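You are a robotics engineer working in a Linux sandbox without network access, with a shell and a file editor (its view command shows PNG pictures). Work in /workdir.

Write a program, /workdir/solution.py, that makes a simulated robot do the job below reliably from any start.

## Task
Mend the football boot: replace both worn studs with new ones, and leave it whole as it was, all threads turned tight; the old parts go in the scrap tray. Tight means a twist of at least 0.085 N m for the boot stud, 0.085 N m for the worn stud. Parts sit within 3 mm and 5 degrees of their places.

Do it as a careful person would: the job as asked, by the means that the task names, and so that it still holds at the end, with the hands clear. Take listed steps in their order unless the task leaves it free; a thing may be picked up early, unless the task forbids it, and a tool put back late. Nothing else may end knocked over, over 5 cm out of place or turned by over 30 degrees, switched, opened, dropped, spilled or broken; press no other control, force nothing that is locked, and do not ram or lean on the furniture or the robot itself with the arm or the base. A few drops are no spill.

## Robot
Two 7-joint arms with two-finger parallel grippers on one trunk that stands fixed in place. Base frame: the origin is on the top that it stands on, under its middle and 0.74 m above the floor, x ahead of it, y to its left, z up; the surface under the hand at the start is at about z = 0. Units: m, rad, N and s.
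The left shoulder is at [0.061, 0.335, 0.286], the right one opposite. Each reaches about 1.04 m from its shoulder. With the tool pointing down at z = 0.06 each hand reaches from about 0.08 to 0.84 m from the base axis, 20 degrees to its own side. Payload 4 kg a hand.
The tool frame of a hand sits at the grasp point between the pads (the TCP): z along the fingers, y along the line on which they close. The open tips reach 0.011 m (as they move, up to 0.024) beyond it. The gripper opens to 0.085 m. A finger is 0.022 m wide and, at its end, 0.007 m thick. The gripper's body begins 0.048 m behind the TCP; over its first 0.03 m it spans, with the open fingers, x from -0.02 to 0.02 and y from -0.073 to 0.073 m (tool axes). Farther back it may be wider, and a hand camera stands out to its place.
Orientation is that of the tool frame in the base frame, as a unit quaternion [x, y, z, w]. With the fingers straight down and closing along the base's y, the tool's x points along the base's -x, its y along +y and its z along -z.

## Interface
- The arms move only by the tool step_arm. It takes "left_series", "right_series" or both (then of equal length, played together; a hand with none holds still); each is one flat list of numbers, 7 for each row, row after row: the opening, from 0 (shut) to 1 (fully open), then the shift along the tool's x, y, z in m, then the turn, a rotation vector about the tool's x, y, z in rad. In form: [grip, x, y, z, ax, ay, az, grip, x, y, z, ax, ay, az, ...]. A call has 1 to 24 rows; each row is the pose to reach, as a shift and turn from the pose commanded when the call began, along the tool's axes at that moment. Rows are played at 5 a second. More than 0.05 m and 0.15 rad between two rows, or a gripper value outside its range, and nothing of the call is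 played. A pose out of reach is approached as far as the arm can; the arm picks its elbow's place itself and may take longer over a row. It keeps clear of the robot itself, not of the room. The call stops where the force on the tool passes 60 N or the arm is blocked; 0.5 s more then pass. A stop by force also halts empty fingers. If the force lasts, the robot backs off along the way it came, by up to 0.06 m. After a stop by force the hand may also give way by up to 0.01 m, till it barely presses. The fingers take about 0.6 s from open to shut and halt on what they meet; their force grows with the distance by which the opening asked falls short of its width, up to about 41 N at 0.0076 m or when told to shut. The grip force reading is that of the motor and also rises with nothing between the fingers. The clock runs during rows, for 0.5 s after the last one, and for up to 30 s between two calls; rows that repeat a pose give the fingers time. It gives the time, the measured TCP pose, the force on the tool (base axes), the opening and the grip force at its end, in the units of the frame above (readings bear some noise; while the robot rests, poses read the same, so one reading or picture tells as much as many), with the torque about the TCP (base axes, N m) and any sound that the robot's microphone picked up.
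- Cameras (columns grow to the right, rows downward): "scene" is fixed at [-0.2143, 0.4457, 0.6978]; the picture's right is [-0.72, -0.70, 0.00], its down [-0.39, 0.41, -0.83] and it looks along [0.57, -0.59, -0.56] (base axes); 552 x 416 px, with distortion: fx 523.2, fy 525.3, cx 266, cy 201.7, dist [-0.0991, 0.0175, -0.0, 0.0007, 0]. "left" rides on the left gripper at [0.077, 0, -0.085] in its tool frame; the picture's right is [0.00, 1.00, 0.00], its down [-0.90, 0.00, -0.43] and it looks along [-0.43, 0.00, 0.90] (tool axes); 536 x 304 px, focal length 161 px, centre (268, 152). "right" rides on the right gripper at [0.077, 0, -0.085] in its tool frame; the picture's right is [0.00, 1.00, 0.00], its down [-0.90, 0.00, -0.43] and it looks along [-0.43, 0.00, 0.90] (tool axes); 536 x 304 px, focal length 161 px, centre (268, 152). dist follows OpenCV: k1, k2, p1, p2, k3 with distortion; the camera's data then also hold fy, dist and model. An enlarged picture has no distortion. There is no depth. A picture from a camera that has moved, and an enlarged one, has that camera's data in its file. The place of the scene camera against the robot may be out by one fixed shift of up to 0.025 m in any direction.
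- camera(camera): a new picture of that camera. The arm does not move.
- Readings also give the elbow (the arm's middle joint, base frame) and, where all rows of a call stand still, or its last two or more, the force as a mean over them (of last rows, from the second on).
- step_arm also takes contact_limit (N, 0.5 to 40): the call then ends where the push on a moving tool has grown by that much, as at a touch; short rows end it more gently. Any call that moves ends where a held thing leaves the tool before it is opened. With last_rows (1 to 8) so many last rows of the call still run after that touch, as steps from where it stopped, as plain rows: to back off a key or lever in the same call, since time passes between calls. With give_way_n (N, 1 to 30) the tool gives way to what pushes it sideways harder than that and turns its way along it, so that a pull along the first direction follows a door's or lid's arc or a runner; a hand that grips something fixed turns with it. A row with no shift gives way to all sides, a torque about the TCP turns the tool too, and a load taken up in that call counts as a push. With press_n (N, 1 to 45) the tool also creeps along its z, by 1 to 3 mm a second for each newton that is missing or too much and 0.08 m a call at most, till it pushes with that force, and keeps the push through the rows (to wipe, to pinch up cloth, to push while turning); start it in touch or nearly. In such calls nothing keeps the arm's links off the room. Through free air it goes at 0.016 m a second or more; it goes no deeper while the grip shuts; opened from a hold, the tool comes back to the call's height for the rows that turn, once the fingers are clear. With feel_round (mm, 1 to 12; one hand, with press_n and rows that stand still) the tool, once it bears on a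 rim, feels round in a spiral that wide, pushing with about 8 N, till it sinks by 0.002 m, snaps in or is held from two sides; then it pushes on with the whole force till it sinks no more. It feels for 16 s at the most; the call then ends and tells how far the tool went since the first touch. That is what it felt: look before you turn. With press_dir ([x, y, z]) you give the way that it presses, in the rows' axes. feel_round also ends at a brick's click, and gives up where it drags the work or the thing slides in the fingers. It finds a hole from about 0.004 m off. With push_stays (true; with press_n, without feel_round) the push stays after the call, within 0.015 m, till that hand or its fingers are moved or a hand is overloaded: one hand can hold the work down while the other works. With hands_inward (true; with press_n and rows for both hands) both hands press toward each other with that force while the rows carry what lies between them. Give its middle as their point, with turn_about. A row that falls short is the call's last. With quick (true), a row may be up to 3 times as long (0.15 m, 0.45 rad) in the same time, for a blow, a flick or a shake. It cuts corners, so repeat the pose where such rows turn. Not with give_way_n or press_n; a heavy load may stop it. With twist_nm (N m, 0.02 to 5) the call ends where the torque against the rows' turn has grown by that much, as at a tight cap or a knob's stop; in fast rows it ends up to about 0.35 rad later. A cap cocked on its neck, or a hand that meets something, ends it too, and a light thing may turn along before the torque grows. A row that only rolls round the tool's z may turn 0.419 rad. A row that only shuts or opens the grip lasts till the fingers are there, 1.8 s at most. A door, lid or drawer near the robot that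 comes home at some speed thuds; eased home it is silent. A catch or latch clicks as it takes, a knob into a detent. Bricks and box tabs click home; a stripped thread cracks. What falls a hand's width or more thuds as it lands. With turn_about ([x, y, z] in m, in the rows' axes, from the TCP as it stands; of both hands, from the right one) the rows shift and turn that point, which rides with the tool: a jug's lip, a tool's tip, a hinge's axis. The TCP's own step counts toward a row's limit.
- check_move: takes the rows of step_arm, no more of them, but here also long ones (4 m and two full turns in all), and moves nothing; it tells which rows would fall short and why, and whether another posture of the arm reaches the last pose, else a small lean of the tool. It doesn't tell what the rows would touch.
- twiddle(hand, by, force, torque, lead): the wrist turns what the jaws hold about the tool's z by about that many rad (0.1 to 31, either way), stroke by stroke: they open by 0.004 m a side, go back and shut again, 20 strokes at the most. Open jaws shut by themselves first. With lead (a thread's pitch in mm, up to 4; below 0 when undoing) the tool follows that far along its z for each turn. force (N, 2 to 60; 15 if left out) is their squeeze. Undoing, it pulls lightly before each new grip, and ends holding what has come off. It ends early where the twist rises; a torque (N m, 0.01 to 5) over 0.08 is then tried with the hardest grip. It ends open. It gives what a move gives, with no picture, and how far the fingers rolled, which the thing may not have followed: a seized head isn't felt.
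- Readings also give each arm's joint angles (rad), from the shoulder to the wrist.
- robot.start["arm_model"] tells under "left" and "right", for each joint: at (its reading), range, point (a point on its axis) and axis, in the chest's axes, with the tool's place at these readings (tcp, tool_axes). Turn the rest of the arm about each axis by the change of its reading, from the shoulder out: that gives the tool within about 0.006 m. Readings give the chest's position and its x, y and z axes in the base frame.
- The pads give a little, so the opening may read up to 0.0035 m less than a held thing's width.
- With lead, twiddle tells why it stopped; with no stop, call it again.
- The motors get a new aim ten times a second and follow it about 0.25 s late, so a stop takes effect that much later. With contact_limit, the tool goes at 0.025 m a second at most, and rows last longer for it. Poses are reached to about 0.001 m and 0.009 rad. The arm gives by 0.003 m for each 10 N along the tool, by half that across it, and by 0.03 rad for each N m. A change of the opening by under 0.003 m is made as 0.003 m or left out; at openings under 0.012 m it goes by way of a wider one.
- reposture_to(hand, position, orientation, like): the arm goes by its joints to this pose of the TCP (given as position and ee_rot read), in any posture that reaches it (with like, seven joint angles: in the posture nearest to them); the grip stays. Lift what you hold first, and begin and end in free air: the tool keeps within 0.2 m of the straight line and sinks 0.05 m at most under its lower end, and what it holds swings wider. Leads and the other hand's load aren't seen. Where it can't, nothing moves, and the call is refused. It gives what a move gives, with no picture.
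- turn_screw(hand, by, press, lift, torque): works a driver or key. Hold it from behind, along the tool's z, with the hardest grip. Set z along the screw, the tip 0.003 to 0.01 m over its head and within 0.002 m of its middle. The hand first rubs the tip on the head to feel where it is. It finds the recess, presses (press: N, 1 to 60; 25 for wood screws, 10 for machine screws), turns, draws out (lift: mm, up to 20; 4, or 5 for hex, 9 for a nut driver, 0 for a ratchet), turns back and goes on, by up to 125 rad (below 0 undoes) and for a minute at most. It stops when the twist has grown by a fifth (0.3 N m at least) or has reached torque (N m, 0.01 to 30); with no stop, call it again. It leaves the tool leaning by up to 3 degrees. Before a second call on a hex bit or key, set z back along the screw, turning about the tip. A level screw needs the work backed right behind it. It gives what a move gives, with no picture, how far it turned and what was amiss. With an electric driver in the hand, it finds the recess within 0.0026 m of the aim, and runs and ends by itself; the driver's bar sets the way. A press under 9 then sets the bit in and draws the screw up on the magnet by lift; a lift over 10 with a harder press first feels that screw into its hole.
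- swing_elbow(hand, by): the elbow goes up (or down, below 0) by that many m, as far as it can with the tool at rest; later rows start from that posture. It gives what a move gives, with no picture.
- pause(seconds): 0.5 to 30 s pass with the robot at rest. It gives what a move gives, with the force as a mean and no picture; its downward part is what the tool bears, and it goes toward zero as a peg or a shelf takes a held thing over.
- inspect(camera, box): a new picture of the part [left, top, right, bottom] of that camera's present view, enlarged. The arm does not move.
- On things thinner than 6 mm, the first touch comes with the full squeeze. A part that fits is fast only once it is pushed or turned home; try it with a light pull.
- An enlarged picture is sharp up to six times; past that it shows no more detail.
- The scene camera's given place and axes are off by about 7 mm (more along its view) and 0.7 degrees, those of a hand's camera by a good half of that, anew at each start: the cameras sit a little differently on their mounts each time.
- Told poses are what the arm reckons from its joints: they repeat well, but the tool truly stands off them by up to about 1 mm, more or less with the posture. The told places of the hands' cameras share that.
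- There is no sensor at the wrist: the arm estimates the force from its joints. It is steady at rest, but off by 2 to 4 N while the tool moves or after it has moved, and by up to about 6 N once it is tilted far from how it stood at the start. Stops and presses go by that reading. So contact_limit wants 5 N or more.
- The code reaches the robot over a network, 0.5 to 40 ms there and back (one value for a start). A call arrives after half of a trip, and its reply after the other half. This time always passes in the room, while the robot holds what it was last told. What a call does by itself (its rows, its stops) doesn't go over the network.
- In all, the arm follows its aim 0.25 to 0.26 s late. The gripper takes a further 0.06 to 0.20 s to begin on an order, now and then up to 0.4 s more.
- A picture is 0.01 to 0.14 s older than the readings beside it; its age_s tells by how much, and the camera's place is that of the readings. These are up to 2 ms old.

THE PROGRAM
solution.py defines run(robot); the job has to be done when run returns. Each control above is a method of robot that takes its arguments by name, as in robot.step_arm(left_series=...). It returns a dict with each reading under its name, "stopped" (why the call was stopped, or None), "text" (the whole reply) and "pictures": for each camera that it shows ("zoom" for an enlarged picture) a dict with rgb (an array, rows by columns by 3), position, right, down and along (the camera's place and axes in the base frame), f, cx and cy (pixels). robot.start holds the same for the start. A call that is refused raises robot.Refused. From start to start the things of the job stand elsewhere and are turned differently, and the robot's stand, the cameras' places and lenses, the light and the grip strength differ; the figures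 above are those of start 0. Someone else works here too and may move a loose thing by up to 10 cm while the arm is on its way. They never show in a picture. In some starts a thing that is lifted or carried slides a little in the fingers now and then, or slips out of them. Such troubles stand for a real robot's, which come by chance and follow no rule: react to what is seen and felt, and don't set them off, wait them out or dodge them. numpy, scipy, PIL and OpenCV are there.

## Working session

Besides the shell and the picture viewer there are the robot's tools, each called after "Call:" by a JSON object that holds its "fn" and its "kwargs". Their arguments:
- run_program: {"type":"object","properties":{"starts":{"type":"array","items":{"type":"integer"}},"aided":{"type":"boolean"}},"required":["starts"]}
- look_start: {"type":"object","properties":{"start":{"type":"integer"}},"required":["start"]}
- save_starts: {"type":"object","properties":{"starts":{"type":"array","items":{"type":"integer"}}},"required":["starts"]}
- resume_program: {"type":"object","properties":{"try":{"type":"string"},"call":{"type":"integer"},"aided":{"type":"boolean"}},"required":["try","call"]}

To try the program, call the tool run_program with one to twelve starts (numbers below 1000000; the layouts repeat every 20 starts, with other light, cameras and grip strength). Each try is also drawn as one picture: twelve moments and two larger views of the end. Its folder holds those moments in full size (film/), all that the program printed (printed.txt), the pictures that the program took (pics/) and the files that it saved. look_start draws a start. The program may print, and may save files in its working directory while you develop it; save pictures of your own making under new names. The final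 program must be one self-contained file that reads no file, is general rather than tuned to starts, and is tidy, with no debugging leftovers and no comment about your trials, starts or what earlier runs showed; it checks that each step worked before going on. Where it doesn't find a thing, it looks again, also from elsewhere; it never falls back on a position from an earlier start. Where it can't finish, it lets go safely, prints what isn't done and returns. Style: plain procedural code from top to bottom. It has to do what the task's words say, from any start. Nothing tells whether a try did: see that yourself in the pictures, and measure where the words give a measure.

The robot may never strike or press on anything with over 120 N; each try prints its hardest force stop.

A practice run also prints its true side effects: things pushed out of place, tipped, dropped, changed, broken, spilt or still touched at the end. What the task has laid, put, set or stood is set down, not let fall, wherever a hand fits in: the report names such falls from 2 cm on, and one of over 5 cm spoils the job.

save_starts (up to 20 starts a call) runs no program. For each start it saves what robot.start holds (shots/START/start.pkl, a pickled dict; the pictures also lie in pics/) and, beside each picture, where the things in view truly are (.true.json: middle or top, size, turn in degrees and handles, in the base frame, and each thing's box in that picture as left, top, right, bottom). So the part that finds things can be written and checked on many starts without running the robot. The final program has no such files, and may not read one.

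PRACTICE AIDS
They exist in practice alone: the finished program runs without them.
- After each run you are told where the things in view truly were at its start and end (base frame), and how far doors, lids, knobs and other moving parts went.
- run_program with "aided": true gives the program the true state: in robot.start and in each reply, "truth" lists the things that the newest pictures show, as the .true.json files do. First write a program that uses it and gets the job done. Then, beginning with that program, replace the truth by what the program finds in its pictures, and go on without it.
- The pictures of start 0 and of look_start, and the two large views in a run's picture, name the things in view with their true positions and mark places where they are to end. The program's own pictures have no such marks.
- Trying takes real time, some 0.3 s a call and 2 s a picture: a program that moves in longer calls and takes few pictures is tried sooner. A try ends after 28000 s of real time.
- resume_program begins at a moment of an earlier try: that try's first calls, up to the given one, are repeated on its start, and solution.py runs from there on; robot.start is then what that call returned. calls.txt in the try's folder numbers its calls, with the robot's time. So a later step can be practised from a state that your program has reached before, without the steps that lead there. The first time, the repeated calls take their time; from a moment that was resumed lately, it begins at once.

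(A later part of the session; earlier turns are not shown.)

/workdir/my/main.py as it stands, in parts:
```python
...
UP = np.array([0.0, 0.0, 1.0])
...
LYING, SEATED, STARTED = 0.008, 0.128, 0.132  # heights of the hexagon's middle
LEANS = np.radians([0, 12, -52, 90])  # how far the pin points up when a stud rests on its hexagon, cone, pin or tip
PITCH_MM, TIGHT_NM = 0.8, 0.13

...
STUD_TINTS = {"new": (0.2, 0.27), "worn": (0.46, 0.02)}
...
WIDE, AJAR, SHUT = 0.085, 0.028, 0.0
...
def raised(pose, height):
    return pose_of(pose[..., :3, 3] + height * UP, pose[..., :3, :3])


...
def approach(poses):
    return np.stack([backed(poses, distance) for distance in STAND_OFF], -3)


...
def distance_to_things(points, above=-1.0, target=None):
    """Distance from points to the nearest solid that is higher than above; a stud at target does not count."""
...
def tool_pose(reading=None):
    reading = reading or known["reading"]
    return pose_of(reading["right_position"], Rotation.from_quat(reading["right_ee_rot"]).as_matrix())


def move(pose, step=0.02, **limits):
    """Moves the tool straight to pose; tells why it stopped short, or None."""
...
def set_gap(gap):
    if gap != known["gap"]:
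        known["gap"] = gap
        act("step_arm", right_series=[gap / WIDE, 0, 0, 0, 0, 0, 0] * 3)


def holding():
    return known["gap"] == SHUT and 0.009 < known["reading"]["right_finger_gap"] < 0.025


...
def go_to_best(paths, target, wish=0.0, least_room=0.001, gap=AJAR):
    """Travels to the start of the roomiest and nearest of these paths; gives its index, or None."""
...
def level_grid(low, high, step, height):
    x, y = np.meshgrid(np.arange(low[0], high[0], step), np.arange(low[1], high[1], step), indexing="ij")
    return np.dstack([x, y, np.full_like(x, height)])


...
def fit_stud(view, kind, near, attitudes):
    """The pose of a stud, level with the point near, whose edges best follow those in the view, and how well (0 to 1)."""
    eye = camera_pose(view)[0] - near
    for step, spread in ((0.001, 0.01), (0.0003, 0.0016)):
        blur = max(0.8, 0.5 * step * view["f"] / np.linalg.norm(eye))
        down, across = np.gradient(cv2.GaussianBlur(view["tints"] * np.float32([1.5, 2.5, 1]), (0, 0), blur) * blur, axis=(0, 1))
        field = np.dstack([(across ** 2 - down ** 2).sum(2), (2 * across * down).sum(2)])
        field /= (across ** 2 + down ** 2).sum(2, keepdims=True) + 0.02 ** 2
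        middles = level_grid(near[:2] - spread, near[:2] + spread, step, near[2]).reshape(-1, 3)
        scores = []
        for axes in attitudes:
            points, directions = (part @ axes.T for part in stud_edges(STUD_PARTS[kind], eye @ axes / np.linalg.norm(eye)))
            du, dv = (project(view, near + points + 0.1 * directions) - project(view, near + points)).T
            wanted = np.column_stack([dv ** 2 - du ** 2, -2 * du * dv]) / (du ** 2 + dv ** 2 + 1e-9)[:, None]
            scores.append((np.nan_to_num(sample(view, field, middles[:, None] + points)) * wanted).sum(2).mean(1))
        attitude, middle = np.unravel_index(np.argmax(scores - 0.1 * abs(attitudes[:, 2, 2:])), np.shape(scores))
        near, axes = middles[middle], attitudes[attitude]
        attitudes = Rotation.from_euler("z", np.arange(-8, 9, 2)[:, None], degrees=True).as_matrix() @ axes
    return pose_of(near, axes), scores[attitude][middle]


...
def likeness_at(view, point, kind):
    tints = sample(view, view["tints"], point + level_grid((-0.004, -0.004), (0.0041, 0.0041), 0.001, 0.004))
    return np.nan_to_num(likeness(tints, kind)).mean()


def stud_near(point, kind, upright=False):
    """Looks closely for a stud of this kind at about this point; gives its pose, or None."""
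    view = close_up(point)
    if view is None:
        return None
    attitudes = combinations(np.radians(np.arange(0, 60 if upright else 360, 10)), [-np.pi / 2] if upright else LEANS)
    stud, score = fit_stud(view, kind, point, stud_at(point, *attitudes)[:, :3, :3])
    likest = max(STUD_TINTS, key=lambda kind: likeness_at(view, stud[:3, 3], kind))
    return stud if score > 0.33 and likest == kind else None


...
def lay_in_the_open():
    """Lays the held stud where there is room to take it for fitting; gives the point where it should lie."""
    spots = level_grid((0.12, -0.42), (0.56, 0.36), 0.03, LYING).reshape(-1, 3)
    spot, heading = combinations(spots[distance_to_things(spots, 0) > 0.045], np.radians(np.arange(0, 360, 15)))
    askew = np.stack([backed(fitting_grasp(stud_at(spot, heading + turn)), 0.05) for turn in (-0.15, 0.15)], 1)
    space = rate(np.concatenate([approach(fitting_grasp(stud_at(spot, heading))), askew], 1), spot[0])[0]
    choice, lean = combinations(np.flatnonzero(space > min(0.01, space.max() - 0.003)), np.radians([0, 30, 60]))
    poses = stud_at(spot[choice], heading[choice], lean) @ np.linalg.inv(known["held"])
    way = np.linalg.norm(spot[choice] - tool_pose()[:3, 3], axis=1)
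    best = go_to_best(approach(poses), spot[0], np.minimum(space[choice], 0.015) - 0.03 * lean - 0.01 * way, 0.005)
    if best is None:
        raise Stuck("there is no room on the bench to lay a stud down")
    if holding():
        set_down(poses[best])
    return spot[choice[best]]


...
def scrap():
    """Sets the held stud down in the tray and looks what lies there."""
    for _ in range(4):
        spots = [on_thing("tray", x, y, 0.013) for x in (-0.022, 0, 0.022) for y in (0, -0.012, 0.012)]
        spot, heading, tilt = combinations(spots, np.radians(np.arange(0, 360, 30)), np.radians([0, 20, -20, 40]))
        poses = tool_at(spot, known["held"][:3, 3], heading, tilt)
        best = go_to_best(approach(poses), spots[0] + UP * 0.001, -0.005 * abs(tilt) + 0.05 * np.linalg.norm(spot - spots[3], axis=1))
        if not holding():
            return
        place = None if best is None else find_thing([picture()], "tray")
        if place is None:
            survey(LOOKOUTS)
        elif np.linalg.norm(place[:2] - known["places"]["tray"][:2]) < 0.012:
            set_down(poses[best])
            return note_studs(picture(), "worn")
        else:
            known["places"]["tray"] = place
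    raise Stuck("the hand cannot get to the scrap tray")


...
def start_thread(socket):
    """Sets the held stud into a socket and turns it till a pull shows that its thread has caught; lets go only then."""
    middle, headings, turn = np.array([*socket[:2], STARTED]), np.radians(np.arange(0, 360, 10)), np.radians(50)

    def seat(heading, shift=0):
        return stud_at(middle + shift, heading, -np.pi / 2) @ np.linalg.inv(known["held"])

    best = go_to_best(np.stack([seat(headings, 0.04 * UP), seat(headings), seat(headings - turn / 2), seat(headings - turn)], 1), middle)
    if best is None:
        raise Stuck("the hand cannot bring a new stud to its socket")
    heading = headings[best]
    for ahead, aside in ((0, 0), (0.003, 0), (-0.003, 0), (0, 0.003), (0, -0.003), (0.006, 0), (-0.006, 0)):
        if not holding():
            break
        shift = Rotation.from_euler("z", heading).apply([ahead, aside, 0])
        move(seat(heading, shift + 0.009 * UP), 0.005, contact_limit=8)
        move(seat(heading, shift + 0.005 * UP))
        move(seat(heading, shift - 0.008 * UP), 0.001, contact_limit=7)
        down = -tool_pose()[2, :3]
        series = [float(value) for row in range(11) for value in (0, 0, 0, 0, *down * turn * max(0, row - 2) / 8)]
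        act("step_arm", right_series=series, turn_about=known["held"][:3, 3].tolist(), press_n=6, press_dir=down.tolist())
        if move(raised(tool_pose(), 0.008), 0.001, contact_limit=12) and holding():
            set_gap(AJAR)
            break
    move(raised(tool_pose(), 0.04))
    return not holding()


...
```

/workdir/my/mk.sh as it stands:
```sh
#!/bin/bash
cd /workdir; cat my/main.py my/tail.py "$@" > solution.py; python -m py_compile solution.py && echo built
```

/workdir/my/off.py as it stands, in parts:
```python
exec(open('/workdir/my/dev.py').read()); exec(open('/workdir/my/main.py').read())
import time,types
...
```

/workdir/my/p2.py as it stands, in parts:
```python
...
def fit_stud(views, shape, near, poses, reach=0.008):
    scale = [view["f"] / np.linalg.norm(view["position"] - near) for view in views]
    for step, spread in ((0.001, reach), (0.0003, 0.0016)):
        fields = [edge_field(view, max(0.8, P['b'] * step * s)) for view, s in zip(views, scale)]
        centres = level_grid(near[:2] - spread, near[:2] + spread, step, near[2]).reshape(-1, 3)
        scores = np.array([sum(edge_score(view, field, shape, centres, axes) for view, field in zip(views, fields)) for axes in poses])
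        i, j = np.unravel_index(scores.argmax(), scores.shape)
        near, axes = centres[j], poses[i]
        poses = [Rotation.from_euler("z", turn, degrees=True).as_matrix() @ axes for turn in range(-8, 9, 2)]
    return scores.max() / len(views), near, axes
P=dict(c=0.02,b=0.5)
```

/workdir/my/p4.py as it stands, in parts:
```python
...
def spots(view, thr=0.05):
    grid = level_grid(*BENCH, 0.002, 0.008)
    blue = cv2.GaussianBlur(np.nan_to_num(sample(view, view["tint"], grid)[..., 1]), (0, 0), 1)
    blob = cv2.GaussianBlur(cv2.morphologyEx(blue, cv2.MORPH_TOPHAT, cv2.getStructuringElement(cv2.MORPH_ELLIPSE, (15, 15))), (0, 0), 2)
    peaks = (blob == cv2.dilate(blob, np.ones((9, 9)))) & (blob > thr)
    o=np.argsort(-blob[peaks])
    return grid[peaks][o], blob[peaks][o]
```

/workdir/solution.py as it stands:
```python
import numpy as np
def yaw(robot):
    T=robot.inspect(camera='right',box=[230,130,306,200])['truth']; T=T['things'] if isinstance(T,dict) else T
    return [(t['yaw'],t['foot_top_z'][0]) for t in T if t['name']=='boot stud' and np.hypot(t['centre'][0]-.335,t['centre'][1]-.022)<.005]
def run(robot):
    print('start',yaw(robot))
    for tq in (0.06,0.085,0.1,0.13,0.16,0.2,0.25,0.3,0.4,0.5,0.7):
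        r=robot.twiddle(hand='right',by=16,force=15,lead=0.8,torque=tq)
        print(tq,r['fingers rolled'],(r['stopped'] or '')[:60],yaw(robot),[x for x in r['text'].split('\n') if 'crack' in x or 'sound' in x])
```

Call:
{"fn": "resume_program", "kwargs": {"try": "015_start10", "call": 124, "aided": true}}

```text
start 10: the program ran to its end; ended at 929 s after 23 calls; force stops 0; side effects: none; picture: runs/016_start10/film.png
truly, at the start (base frame, m): boot stud middle [0.426, -0.077, 0.008], turned 119.0 degrees; boot stud middle [0.322, 0.154, 0.13], turned 180.0 degrees; boot stud middle [0.274, 0.022, 0.13], turned 180.0 degrees; boot stud middle [0.407, 0.11, 0.008], turned -84.0 degrees; boot stud middle [0.273, -0.031, 0.13], turned 180.0 degrees; boot stud middle [0.331, -0.031, 0.13], turned 180.0 degrees; worn stud middle [0.283, 0.154, 0.127], turned 180.0 degrees; worn stud middle [0.335, 0.022, 0.127], turned 180.0 degrees; scrap tin top [0.186, 0.162, 0.004], turned -95.0 degrees; stud chart middle [0.634, 0.002, 0.133], turned -89.0 degrees; stud holder middle [0.285, -0.165, 0.011], turned -90.0 degrees; scrap tray middle [0.186, 0.162, 0.014], turned -95.0 degrees
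truly, at the end (base frame, m): boot stud middle [0.335, 0.022, 0.13], turned 85.0 degrees; boot stud middle [0.322, 0.154, 0.13], turned 180.0 degrees; boot stud middle [0.274, 0.022, 0.13], turned 180.0 degrees; boot stud middle [0.407, 0.11, 0.008], turned -84.0 degrees; boot stud middle [0.273, -0.031, 0.13], turned 180.0 degrees; boot stud middle [0.331, -0.031, 0.13], turned 180.0 degrees; worn stud middle [0.178, 0.113, 0.013], turned 122.0 degrees; worn stud middle [0.181, 0.142, 0.012], turned -54.0 degrees; scrap tin top [0.186, 0.162, 0.004], turned -95.0 degrees; stud holder middle [0.285, -0.165, 0.011], turned -90.0 degrees; scrap tray middle [0.186, 0.162, 0.014], turned -95.0 degrees; stud chart middle [0.634, 0.002, 0.133], turned -89.0 degrees
start [(134.0, 0.12)]
0.06 12.793 the twist at the wrist rose to the torque asked for [(100.0, 0.119)] []
0.085 0.035 the twist at the wrist rose to the torque asked for [(96.0, 0.119)] []
0.1 0.035 the twist at the wrist rose to the torque asked for [(92.0, 0.119)] []
0.13 0.035 the twist at the wrist rose to the torque asked for [(85.0, 0.119)] []
0.16 0.017 the twist at the wrist rose to the torque asked for [(85.0, 0.119)] []
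0.2 0.035 the twist at the wrist rose to the torque asked for [(85.0, 0.119)] []
0.25 0.035 the twist at the wrist rose to the torque asked for [(85.0, 0.119)] []
0.3 0.017 the twist at the wrist rose to the torque asked for [(85.0, 0.119)] []
0.4 3.229 the twist at the wrist rose to the torque asked for [(85.0, 0.119)] []
0.5 3.787 the twist at the wrist rose to the torque asked for [(85.0, 0.119)] []
0.7 12.566  [(85.0, 0.119)] []
```

```bash
cd /workdir; cat > my/ed.py <<'E'
s=open('/workdir/my/main.py').read()
def sub(a,b):
    global s
    assert s.count(a)==1,(s.count(a),a)
    s=s.replace(a,b)
def between(a,b,new):
    global s
    i=s.index(a); j=s.index(b,i) if b else len(s)
    s=s[:i]+new+s[j:]
def save(): open('/workdir/my/main.py','w').write(s)
E
python - <<'E'
exec(open('/workdir/my/ed.py').read())
sub("0.8, 0.13","0.8, 0.17")
sub('''        if move(raised(tool_pose(), 0.008), 0.001, contact_limit=12) and holding():
            set_gap(AJAR)
''','''        pressed = tool_pose()
        move(raised(pressed, 0.009), 0.001, contact_limit=8)
        if tool_pose()[2, 3] - pressed[2, 3] < 0.002:
            set_gap(AJAR)
''')
sub('''    likest = max(STUD_TINTS, key=lambda kind: likeness_at(view, stud[:3, 3], kind))
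    return stud if score > 0.33 and likest == kind else None''','''    return stud if score > 0.42 and likeness_at(view, stud[:3, 3], kind) > 0.45 else None''')
sub('''        attitude, middle = np.unravel_index(np.argmax(scores - 0.1 * abs(attitudes[:, 2, 2:])), np.shape(scores))
''','''        scores = scores - 0.1 * abs(attitudes[:, 2, 2:])
        attitude, middle = np.unravel_index(scores.argmax(), scores.shape)
''')
sub("scores[attitude][middle]","scores.max()")
sub('''        best = go_to_best(approach(poses), spots[0] + UP * 0.001, -0.005 * abs(tilt) + 0.05 * np.linalg.norm(spot - spots[3], axis=1))
''','''        best = go_to_best(approach(poses), None, -0.005 * abs(tilt) + np.minimum(distance_to_things(spot, 0.005), 0.03))
''')
sub("level_grid((0.12, -0.42), (0.56, 0.36), 0.03, LYING)","level_grid((0.12, -0.42), (0.49, 0.31), 0.03, LYING)")
save()
E
grep -n "def scrap" -A8 my/main.py
```

```text
635:def scrap():
636-    """Sets the held stud down in the tray and looks what lies there."""
637-    for _ in range(4):
638-        spots = [on_thing("tray", x, y, 0.013) for x in (-0.022, 0, 0.022) for y in (0, -0.012, 0.012)]
639-        spot, heading, tilt = combinations(spots, np.radians(np.arange(0, 360, 30)), np.radians([0, 20, -20, 40]))
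640-        poses = tool_at(spot, known["held"][:3, 3], heading, tilt)
641-        best = go_to_best(approach(poses), None, -0.005 * abs(tilt) + np.minimum(distance_to_things(spot, 0.005), 0.03))
642-        if not holding():
643-            return
```

```bash
cd /workdir; sed -i 's/for x in (-0.022, 0, 0.022) for y in/for x in (-0.024, 0.024) for y in/' my/main.py; my/mk.sh
```

```text
built
```

Call:
{"fn": "run_program", "kwargs": {"starts": [31,32,27,39], "aided": true}}

```text
start 31: the program ran to its end; ended at 592 s after 157 calls; force stops 1, the hardest at 60 N; side effects: boot stud is still touched; picture: runs/017_start31/film.png
truly, at the start (base frame, m): boot stud middle [0.245, -0.109, 0.008], turned 132.0 degrees; boot stud middle [0.321, 0.104, 0.13], turned 180.0 degrees; boot stud middle [0.274, -0.028, 0.13], turned 180.0 degrees; boot stud middle [0.238, 0.058, 0.008], turned -1.0 degrees; boot stud middle [0.273, -0.081, 0.13], turned 180.0 degrees; boot stud middle [0.331, -0.081, 0.13], turned 180.0 degrees; worn stud middle [0.283, 0.104, 0.127], turned 180.0 degrees; worn stud middle [0.335, -0.028, 0.127], turned 180.0 degrees; scrap tin top [0.275, 0.245, 0.004], turned -90.0 degrees; stud holder middle [0.32, -0.093, 0.011], turned -95.0 degrees; scrap tray middle [0.275, 0.245, 0.014], turned -90.0 degrees; stud chart middle [0.588, 0.058, 0.133], turned -93.0 degrees
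truly, at the end (base frame, m): boot stud middle [0.473, -0.151, 0.226], turned -14.0 degrees; boot stud middle [0.321, 0.104, 0.13], turned 180.0 degrees; boot stud middle [0.274, -0.028, 0.13], turned 180.0 degrees; boot stud middle [0.237, 0.061, 0.008], turned 20.0 degrees; boot stud middle [0.273, -0.081, 0.13], turned 180.0 degrees; boot stud middle [0.331, -0.081, 0.13], turned 180.0 degrees; worn stud middle [0.265, 0.267, 0.013], turned -151.0 degrees; worn stud middle [0.264, 0.219, 0.013], turned -150.0 degrees; scrap tin top [0.275, 0.245, 0.004], turned -90.0 degrees; stud holder middle [0.32, -0.093, 0.011], turned -95.0 degrees; stud chart middle [0.588, 0.058, 0.133], turned -93.0 degrees
Not done: there is no room on the bench to lay a stud down

start 32: the program ran to its end; ended at 1758 s after 697 calls; force stops 0; side effects: none; picture: runs/017_start32/film.png
truly, at the start (base frame, m): boot stud middle [0.315, -0.167, 0.008], turned 144.0 degrees; boot stud middle [0.322, 0.104, 0.13], turned 180.0 degrees; boot stud middle [0.274, -0.028, 0.13], turned 180.0 degrees; boot stud middle [0.278, -0.159, 0.008], turned -127.0 degrees; boot stud middle [0.273, -0.081, 0.13], turned 180.0 degrees; boot stud middle [0.331, -0.081, 0.13], turned 180.0 degrees; worn stud middle [0.283, 0.104, 0.127], turned 180.0 degrees; worn stud middle [0.335, -0.028, 0.127], turned 180.0 degrees; scrap tin top [0.275, 0.245, 0.004], turned -90.0 degrees; stud chart middle [0.627, -0.082, 0.133], turned -103.0 degrees; scrap tray middle [0.275, 0.245, 0.014], turned -90.0 degrees; stud holder middle [0.285, -0.215, 0.011], turned -90.0 degrees; dubbin can middle [0.69, -0.48, 0.039], turned -90.0 degrees
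truly, at the end (base frame, m): boot stud middle [0.394, 0.285, 0.008], turned 174.0 degrees; boot stud middle [0.322, 0.104, 0.13], turned 180.0 degrees; boot stud middle [0.274, -0.028, 0.13], turned 180.0 degrees; boot stud middle [0.283, 0.104, 0.134], turned 38.0 degrees; boot stud middle [0.273, -0.081, 0.13], turned 180.0 degrees; boot stud middle [0.331, -0.081, 0.13], turned 180.0 degrees; worn stud middle [0.262, 0.219, 0.013], turned -180.0 degrees; worn stud middle [0.261, 0.267, 0.013], turned 180.0 degrees; scrap tin top [0.275, 0.245, 0.004], turned -90.0 degrees; scrap tray middle [0.275, 0.245, 0.014], turned -90.0 degrees; stud chart middle [0.627, -0.082, 0.133], turned -103.0 degrees; bundle of soles middle [0.691, 0.45, 0.012], turned -6.0 degrees
Not done: a new stud does not take in its socket

start 27: the program ran to its end; ended at 584 s after 124 calls; force stops 0; side effects: boot stud is still touched; picture: runs/017_start27/film.png
truly, at the start (base frame, m): boot stud middle [0.308, -0.208, 0.008], turned -50.0 degrees; boot stud middle [0.221, 0.004, 0.13], turned 180.0 degrees; boot stud middle [0.174, -0.128, 0.13], turned 180.0 degrees; boot stud middle [0.173, -0.181, 0.13], turned 180.0 degrees; boot stud middle [0.231, -0.181, 0.13], turned 180.0 degrees; worn stud middle [0.183, 0.004, 0.127], turned 180.0 degrees; worn stud middle [0.235, -0.128, 0.127], turned 180.0 degrees; scrap tin top [0.175, 0.145, 0.004], turned -90.0 degrees; stud chart middle [0.548, -0.082, 0.133], turned -87.0 degrees; dubbin can middle [0.59, -0.58, 0.039], turned -90.0 degrees; stud holder middle [0.185, -0.315, 0.011], turned -90.0 degrees
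truly, at the end (base frame, m): boot stud middle [0.605, -0.088, 0.44], turned -7.0 degrees; boot stud middle [0.221, 0.004, 0.13], turned 180.0 degrees; boot stud middle [0.174, -0.128, 0.13], turned 180.0 degrees; boot stud middle [0.173, -0.181, 0.13], turned 180.0 degrees; boot stud middle [0.231, -0.181, 0.13], turned 180.0 degrees; worn stud middle [0.168, 0.117, 0.013], turned -180.0 degrees; worn stud middle [0.168, 0.165, 0.013], turned -180.0 degrees; scrap tin top [0.175, 0.145, 0.004], turned -90.0 degrees; stud chart middle [0.548, -0.082, 0.133], turned -87.0 degrees
Not done: the hand cannot bring a new stud to its socket

start 39: the program ran to its end; ended at 613 s after 145 calls; force stops 1, the hardest at 68 N; side effects: boot stud is still touched; picture: runs/017_start39/film.png
truly, at the start (base frame, m): boot stud middle [0.18, 0.029, 0.008], turned 69.0 degrees; boot stud middle [0.272, 0.054, 0.13], turned 180.0 degrees; boot stud middle [0.224, -0.078, 0.13], turned 180.0 degrees; boot stud middle [0.109, -0.247, 0.008], turned -85.0 degrees; boot stud middle [0.223, -0.131, 0.13], turned 180.0 degrees; boot stud middle [0.281, -0.131, 0.13], turned 180.0 degrees; worn stud middle [0.233, 0.054, 0.127], turned 180.0 degrees; worn stud middle [0.285, -0.078, 0.127], turned 180.0 degrees; scrap tin top [0.242, 0.149, 0.004], turned 176.0 degrees; stud chart middle [0.574, -0.079, 0.133], turned -81.0 degrees; scrap tray middle [0.242, 0.149, 0.014], turned 176.0 degrees; stud holder middle [0.235, -0.265, 0.011], turned -90.0 degrees; dubbin can middle [0.64, -0.53, 0.039], turned -90.0 degrees
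truly, at the end (base frame, m): boot stud middle [0.18, 0.029, 0.008], turned 69.0 degrees; boot stud middle [0.272, 0.054, 0.13], turned 180.0 degrees; boot stud middle [0.224, -0.078, 0.13], turned 180.0 degrees; boot stud middle [0.608, 0.029, 0.527], turned -115.0 degrees; boot stud middle [0.223, -0.131, 0.13], turned 180.0 degrees; boot stud middle [0.281, -0.131, 0.13], turned 180.0 degrees; worn stud middle [0.265, 0.157, 0.013], turned -151.0 degrees; worn stud middle [0.218, 0.159, 0.013], turned -118.0 degrees; scrap tin top [0.242, 0.149, 0.004], turned 176.0 degrees
Not done: the hand cannot bring a new stud to its socket
```

```bash
cd /workdir; cat > my/lg.sh <<'E'
#!/bin/bash
# lg.sh run from to [all]
if [ -z "$4" ]; then F="grep -v -e step_a -e repost -e 'go_to_best None' -e twiddl"; else F="grep -v 'go_to_best None'"; fi
awk -v a=$2 -v b=$3 '$1>=a && $1<=b' /workdir/runs/$1/log.txt | eval $F | grep -v "fit_stud.*)  like" | sed -e 's/the force on the tool changed.*/TOUCH/' -e 's/(right hand)//' -e 's/= \. boot.*loose/loose/' -e 's/  */ /g' | cut -c1-${W:-190}
E
chmod +x my/lg.sh; grep -n "> renew" runs/017*/log.txt | cut -c1-80; my/lg.sh 017_start31 72 200 all | tail -48
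```

```text
runs/017_start27/log.txt:81: 62  467  > renew [0.1832 0.0042 0.1280]
runs/017_start31/log.txt:75: 56  435  > renew [0.3335 -0.0284 0.1280]
runs/017_start32/log.txt:77: 58  440  > renew [0.2816 0.1059 0.1280]
runs/017_start39/log.txt:76: 57  446  > renew [0.2835 -0.0768 0.1280]
100 495 - step_a 186.3 43.7 114.1 g28.1 F [0.2, -0.8, -1.4] 
101 498 - step_a 220.0 55.0 54.0 g28.1 F [-1.2, -0.2, -0.4] 
102 501 - step_a 233.3 58.9 33.9 g28.1 F [-2.6, -1.3, 0.4] stopped in row 9 : TOUCH
103 501 - step_a 232.4 59.6 34.8 g28.1 F [-1.7, -2.0, -1.1] 
104 506 - step_a 186.4 43.3 114.8 g28.1 F [-0.5, 1.2, -2.2] 
104 506 < take = False 
104 506 > survey . new 0.025
105 508 - step_a 186.4 43.4 114.8 g85.1 F [-0.7, 1.2, -1.6] 
106 514 - repost 272.6 -80.5 288.1 g85.1 F [-0.4, 0.7, -2.5] 
107 520 - repost 190.2 -215.4 372.4 g85.1 F [0.6, -0.1, -0.2] 
108 522 - repost 200.0 -199.9 320.2 g85.1 F [-0.7, -0.3, -0.4] 
111 522 < fit_stud new [0.2380 0.0620 0.0080] = (P(239.9 61.2 8.0 h108 l-0),0.557) TRUE boot [0.237, 0.061, 0.008] y20.0 t90 like 0.91 0.02
113 522 < fit_stud new [0.1640 -0.3860 0.0080] = (P(164.2 -380.5 8.0 h80 l-52),0.448) TRUE boot [0.161, -0.379, 0.01] y-64.0 t35 like 0.81 0.04
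115 528 - repost 252.1 -7.1 362.1 g85.1 F [-0.6, -1.3, -0.6] 
116 530 - repost 269.6 180.5 320.1 g85.1 F [-1.0, -1.8, -0.6] 
122 538 - repost 400.2 39.9 330.1 g85.1 F [-1.1, -0.1, 0.7] 
129 544 - repost 359.8 -329.7 320.0 g85.1 F [0.9, 0.6, -1.0] 
134 544 < survey loose P(239.9 61.2 8.0 h108 l-0) P(164.2 -380.5 8.0 h80 l-52) P(259.9 120.6 24.0 h-92 l-52) P(214.9 -315.4 8.0 h-106 l-0) P(24.2 201.6 8.0 h150 l12) P(267.6 218.2 12.0 h180 
134 544 > take P(214.9 -315.4 8.0 h-106 l-0) new
135 551 - step_a 360.0 -329.5 319.9 g27.7 F [0.7, 0.6, -1.0] 
136 555 - repost 518.3 -87.3 421.8 g27.7 F [-0.5, -0.9, -2.9] 
137 559 - repost 537.0 -124.7 422.6 g27.7 F [-0.9, -0.9, -0.7] 
138 562 - repost 277.3 -212.8 239.7 g27.7 F [-0.9, 0.5, -0.3] 
139 564 - repost 230.6 -261.0 114.6 g27.7 F [-0.3, -0.6, 1.3] 
139 564 < go_to_best [0.2149 -0.3154 0.0080] . = 49 of 1513 room 38 tool P(216.8 -308.7 28.3 h74 l60) q [ 0.8 0.4 -0. 2.3 -2.8 -0.9 0.3]
140 564 < take = False 
140 564 > take P(164.2 -380.5 8.0 h80 l-52) new
141 567 - repost 200.6 -300.9 89.8 g27.7 F [-0.6, -1.2, 0.5] 
141 567 < go_to_best [0.1642 -0.3805 0.0080] . = 754 of 1513 room 17 tool P(168.3 -370.6 25.9 h65 l40) q [ 0.8 0.7 0. 2.2 -2.8 -1.1 0.1]
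142 567 < fit_stud new [0.1642 -0.3805 0.0080] = (P(162.1 -376.6 8.0 h80 l-52),0.545) TRUE boot [0.161, -0.379, 0.01] y-64.0 t35 like 0.83 0.05
143 568 - step_a 198.9 -297.5 91.0 g27.7 F [-0.8, -2.6, -0.3] 
144 572 - step_a 175.2 -346.1 44.9 g27.7 F [-1.3, 0.4, -0.2] 
145 574 - step_a 166.6 -366.8 29.2 g27.7 F [0.0, -1.3, 0.2] 
146 575 - step_a 166.7 -366.4 26.9 g27.7 F [-0.3, -1.9, 0.2] 
147 577 - step_a 166.6 -366.4 26.9 g16.3 F [-0.3, -1.8, 0.2] 
148 578 - step_a 166.1 -364.3 31.2 g16.3 F [-0.9, -2.5, -1.1] 
149 582 - step_a 200.2 -297.5 90.5 g16.3 F [-3.6, -2.3, 0.5] 
149 582 < take = True 
149 582 > lay_in_the_open
150 587 - repost 462.0 -151.0 144.8 g16.3 F [-3.7, -2.4, -1.6] 
151 587 REFUSED reposture_to it found no way there; nothing moved
152 587 REFUSED reposture_to it found no way there; nothing moved
153 587 REFUSED reposture_to it found no way there; nothing moved
154 587 REFUSED reposture_to it found no way there; nothing moved
155 587 REFUSED reposture_to it found no way there; nothing moved
156 587 REFUSED reposture_to it found no way there; nothing moved
156 587 < go_to_best [0.1200 -0.4200 0.0080] . = None 
157 592 - step_a 461.7 -151.7 244.0 g16.3 F [-1.3, -0.8, -1.4] 
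```

View /workdir/runs/017_start31/film.png

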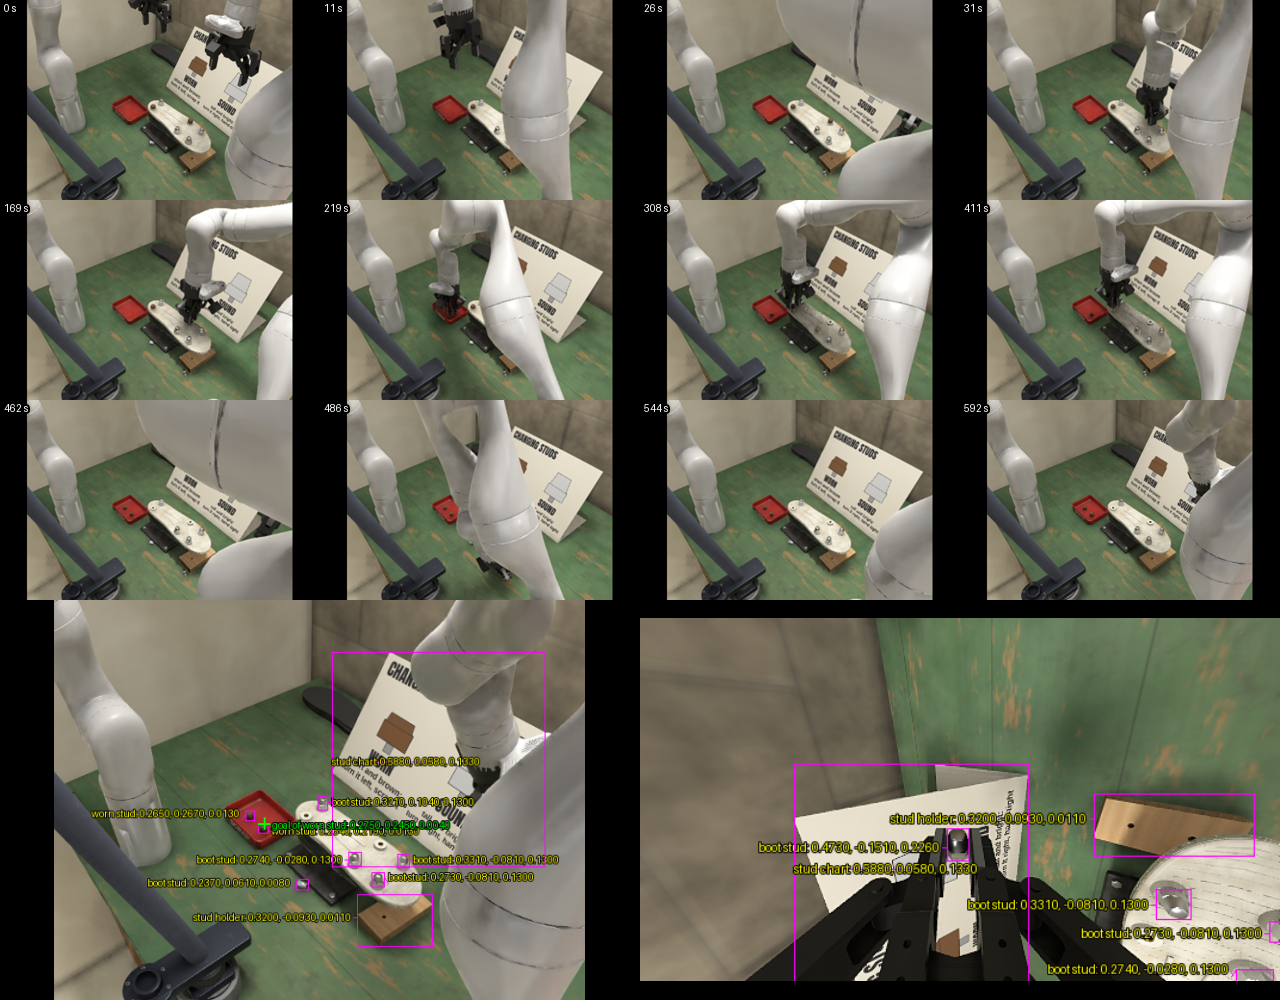

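```bash
cd /workdir; my/lg.sh 017_start31 80 100 all | grep -v "^.. ... < fit_stud new.*TRUE worn"; echo ======27; my/lg.sh 017_start27 84 130 all | tail -22; echo =====39;  my/lg.sh 017_start39 78 150 all | grep -v step_a | tail -32
```

```text
 81 462 < survey loose P(241.2 59.5 8.0 h110 l12) P(247.9 -113.4 8.0 h-138 l-0) P(344.9 121.2 24.0 h-38 l-52) P(267.6 218.2 12.0 h180 l90) P(267.9 265.9 12.0 h-60 l90)
 81 462 > take P(247.9 -113.4 8.0 h-138 l-0) new
 82 469 - step_a 280.0 -270.0 339.9 g27.7 F [-1.1, -0.8, 0.1] 
 83 472 - repost 269.4 -195.2 264.3 g27.7 F [-1.8, -1.9, 0.0] 
 84 474 - repost 205.3 -101.2 202.2 g27.7 F [0.4, -2.6, 0.2] 
 85 476 - repost 205.0 -101.8 121.4 g27.7 F [-0.8, -0.5, -0.1] 
 85 476 < go_to_best [0.2479 -0.1134 0.0080] . = 548 of 1513 room -1 tool P(238.1 -112.0 28.3 h162 l70) q [ 1.4 0.3 -0. 2.4 0.6 0.6 -2.3]
 86 476 < fit_stud new [0.2479 -0.1134 0.0080] = (P(241.8 -111.2 8.0 h-138 l-0),0.649) TRUE boot [0.245, -0.109, 0.008] y132.0 t90 like 0.83 0.14
 87 477 - step_a 200.0 -98.7 123.3 g27.7 F [-1.3, -0.9, -0.9] 
 88 480 - step_a 221.9 -106.6 56.6 g27.7 F [-2.2, 0.3, 0.3] 
 89 482 - step_a 231.7 -109.7 31.7 g27.7 F [-2.1, 0.6, -0.4] 
 90 484 - step_a 232.2 -109.3 28.6 g27.7 F [-2.1, 0.4, 0.4] 
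 91 485 - step_a 231.9 -108.7 32.2 g15.2 F [-2.4, 1.0, 7.8] 
 92 486 - step_a 232.0 -110.0 33.2 g14.8 F [-0.1, 2.0, -0.1] 
 93 487 - step_a 230.5 -111.8 34.9 g0.0 F [-1.0, 0.9, -1.9] stopped in row 1 : the force on the tool passed its limit at 60 N (the readings are from after the
 93 487 < take = False 
 93 487 > take P(344.9 121.2 24.0 h-38 l-52) new
 94 488 - step_a 230.5 -111.9 34.9 g28.1 F [-1.0, 0.9, -1.9] 
 94 488 < go_to_best [0.3449 0.1212 0.0240] . = None 
 94 488 < take = False 
 94 488 > take P(241.2 59.5 8.0 h110 l12) new
 95 488 REFUSED reposture_to it found no way there; nothing moved
 96 488 REFUSED reposture_to it found no way there; nothing moved
 97 488 REFUSED reposture_to it found no way there; nothing moved
 98 493 - repost 191.3 43.7 115.5 g28.1 F [-1.0, -1.5, -1.6] 
 98 493 < go_to_best [0.2412 0.0595 0.0080] . = 1185 of 1513 room -4 tool P(238.6 60.7 28.3 h-160 l60) q [ 1.6 0.4 -0. 2.2 1.1 0.6 -2.2]
 99 493 < fit_stud new [0.2412 0.0595 0.0080] = (P(236.4 58.1 8.0 h108 l-0),0.613) TRUE boot [0.238, 0.058, 0.008] y-1.0 t102 like 0.87 0.03
100 495 - step_a 186.3 43.7 114.1 g28.1 F [0.2, -0.8, -1.4] 
======27
108 556 - repost 357.1 -194.2 72.1 g27.5 F [-5.7, -1.5, 0.0] 
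108 556 < go_to_best [0.3612 -0.0918 0.0080] . = 0 of 1513 room 16 tool P(360.6 -108.1 22.7 h-92 l30) q [-0.4 0.9 -0. 2.3 1.9 -1. 0.1]
109 556 < fit_stud new [0.3612 -0.0918 0.0080] = (P(361.8 -90.6 8.0 h90 l-0),0.587) TRUE boot [0.36, -0.092, 0.008] y0.0 t90 like 0.95 0.05
110 558 - step_a 362.3 -194.4 73.7 g27.5 F [-6.5, -1.0, -0.1] 
111 561 - step_a 361.1 -132.6 37.2 g27.5 F [-4.6, -0.6, 1.1] 
112 564 - step_a 361.6 -107.0 27.1 g27.5 F [-4.5, -1.6, 1.2] 
113 565 - step_a 362.2 -106.4 22.4 g27.5 F [-4.2, -0.8, -0.1] 
114 567 - step_a 362.3 -106.4 22.6 g18.4 F [-3.7, -0.8, 0.3] 
115 567 - step_a 362.2 -110.1 28.0 g18.4 F [-3.7, -2.0, 0.0] 
116 572 - step_a 361.4 -193.7 72.8 g18.4 F [-5.3, -2.2, -0.6] 
116 572 < take = True 
116 572 < fetch = True 
116 572 > start_thread [0.1832 0.0042 0.1280]
117 576 - repost 361.2 -193.8 332.7 g18.4 F [-4.8, -1.4, 0.8] 
118 579 - repost 593.3 -97.9 353.1 g18.4 F [-5.1, -1.4, 0.4] 
119 579 REFUSED reposture_to it found no way there; nothing moved
120 579 REFUSED reposture_to it found no way there; nothing moved
121 579 REFUSED reposture_to it found no way there; nothing moved
122 579 REFUSED reposture_to it found no way there; nothing moved
123 579 REFUSED reposture_to it found no way there; nothing moved
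123 579 < go_to_best [0.1832 0.0042 0.1320] = None 
124 584 - step_a 593.1 -98.0 453.3 g18.4 F [-4.7, -1.0, 0.5] 
=====39
105 531 REFUSED reposture_to it found no way there; nothing moved
106 534 - repost 539.6 -203.2 318.0 g26.3 F [-1.1, 1.5, -0.6] 
107 536 - repost 336.6 -364.2 284.8 g26.3 F [2.1, 0.9, 1.7] 
108 538 - repost 336.6 -364.2 124.5 g26.3 F [1.1, -0.1, 1.9] 
108 538 < go_to_best [0.3295 -0.3924 0.0080] . = 778 of 1513 room 41 tool P(330.4 -388.9 28.0 h-104 l75) q [ 0.1 0.3 -0. 2.3 0.4 0.7 0.9]
109 538 < fit_stud new [0.3295 -0.3924 0.0080] = (P(329.7 -395.9 8.0 h-106 l-0),0.657) TRUE boot [0.334, -0.391, 0.008] y165.0 t90 like 0.79 0.09
116 555 < take = True 
116 555 > lay_in_the_open
117 556 - repost 337.5 -361.7 125.0 g18.4 F [1.1, -0.5, 2.3] 
117 556 < go_to_best [0.1200 -0.4200 0.0080] . = 57 of 168 room 41 tool P(331.0 -386.3 28.4 h-105 l75) q [0.1 0.3 0. 2.2 0.4 0.7 0.9]
122 570 < lay_in_the_open = [0.3300 -0.3900 0.0080] 
123 570 < fit_stud new [0.3300 -0.3900 0.0080] = (P(327.6 -388.8 8.0 h-108 l-0),0.712) TRUE boot [0.332, -0.384, 0.008] y163.0 t90 like 0.79 0.09
123 570 > take P(327.6 -388.8 8.0 h-108 l-0) new
124 574 - repost 380.7 -357.0 308.4 g27.7 F [-1.4, -0.3, 0.0] 
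125 578 - repost 600.6 -168.5 413.8 g27.7 F [-3.0, 1.4, -0.8] 
126 581 - repost 649.1 -291.3 356.3 g27.7 F [0.0, -0.7, 1.9] 
127 585 - repost 359.1 -290.5 233.0 g27.7 F [2.4, -0.7, 1.0] 
128 586 - repost 359.0 -291.2 71.9 g27.7 F [2.1, -2.8, 1.0] 
128 586 < go_to_best [0.3276 -0.3888 0.0080] . = 0 of 1513 room 16 tool P(332.6 -373.3 22.7 h72 l30) q [ 0.6 1. -0. 1.7 -2.6 -1.4 0.2]
129 586 < fit_stud new [0.3276 -0.3888 0.0080] = (P(331.5 -387.6 8.0 h-108 l-0),0.731) TRUE boot [0.332, -0.384, 0.008] y163.0 t90 like 0.81 0.08
136 602 < take = True 
136 602 < fetch = True 
136 602 > start_thread [0.2835 -0.0768 0.1280]
137 604 - repost 422.4 -245.3 262.0 g18.4 F [1.3, -1.2, 1.3] 
138 608 - repost 594.3 19.8 436.7 g18.4 F [-3.4, 1.3, -0.5] 
139 608 REFUSED reposture_to it found no way there; nothing moved
140 608 REFUSED reposture_to it found no way there; nothing moved
141 608 REFUSED reposture_to it found no way there; nothing moved
142 608 REFUSED reposture_to it found no way there; nothing moved
143 608 REFUSED reposture_to it found no way there; nothing moved
144 608 REFUSED reposture_to it found no way there; nothing moved
144 608 < go_to_best [0.2835 -0.0768 0.1320] = None 
```

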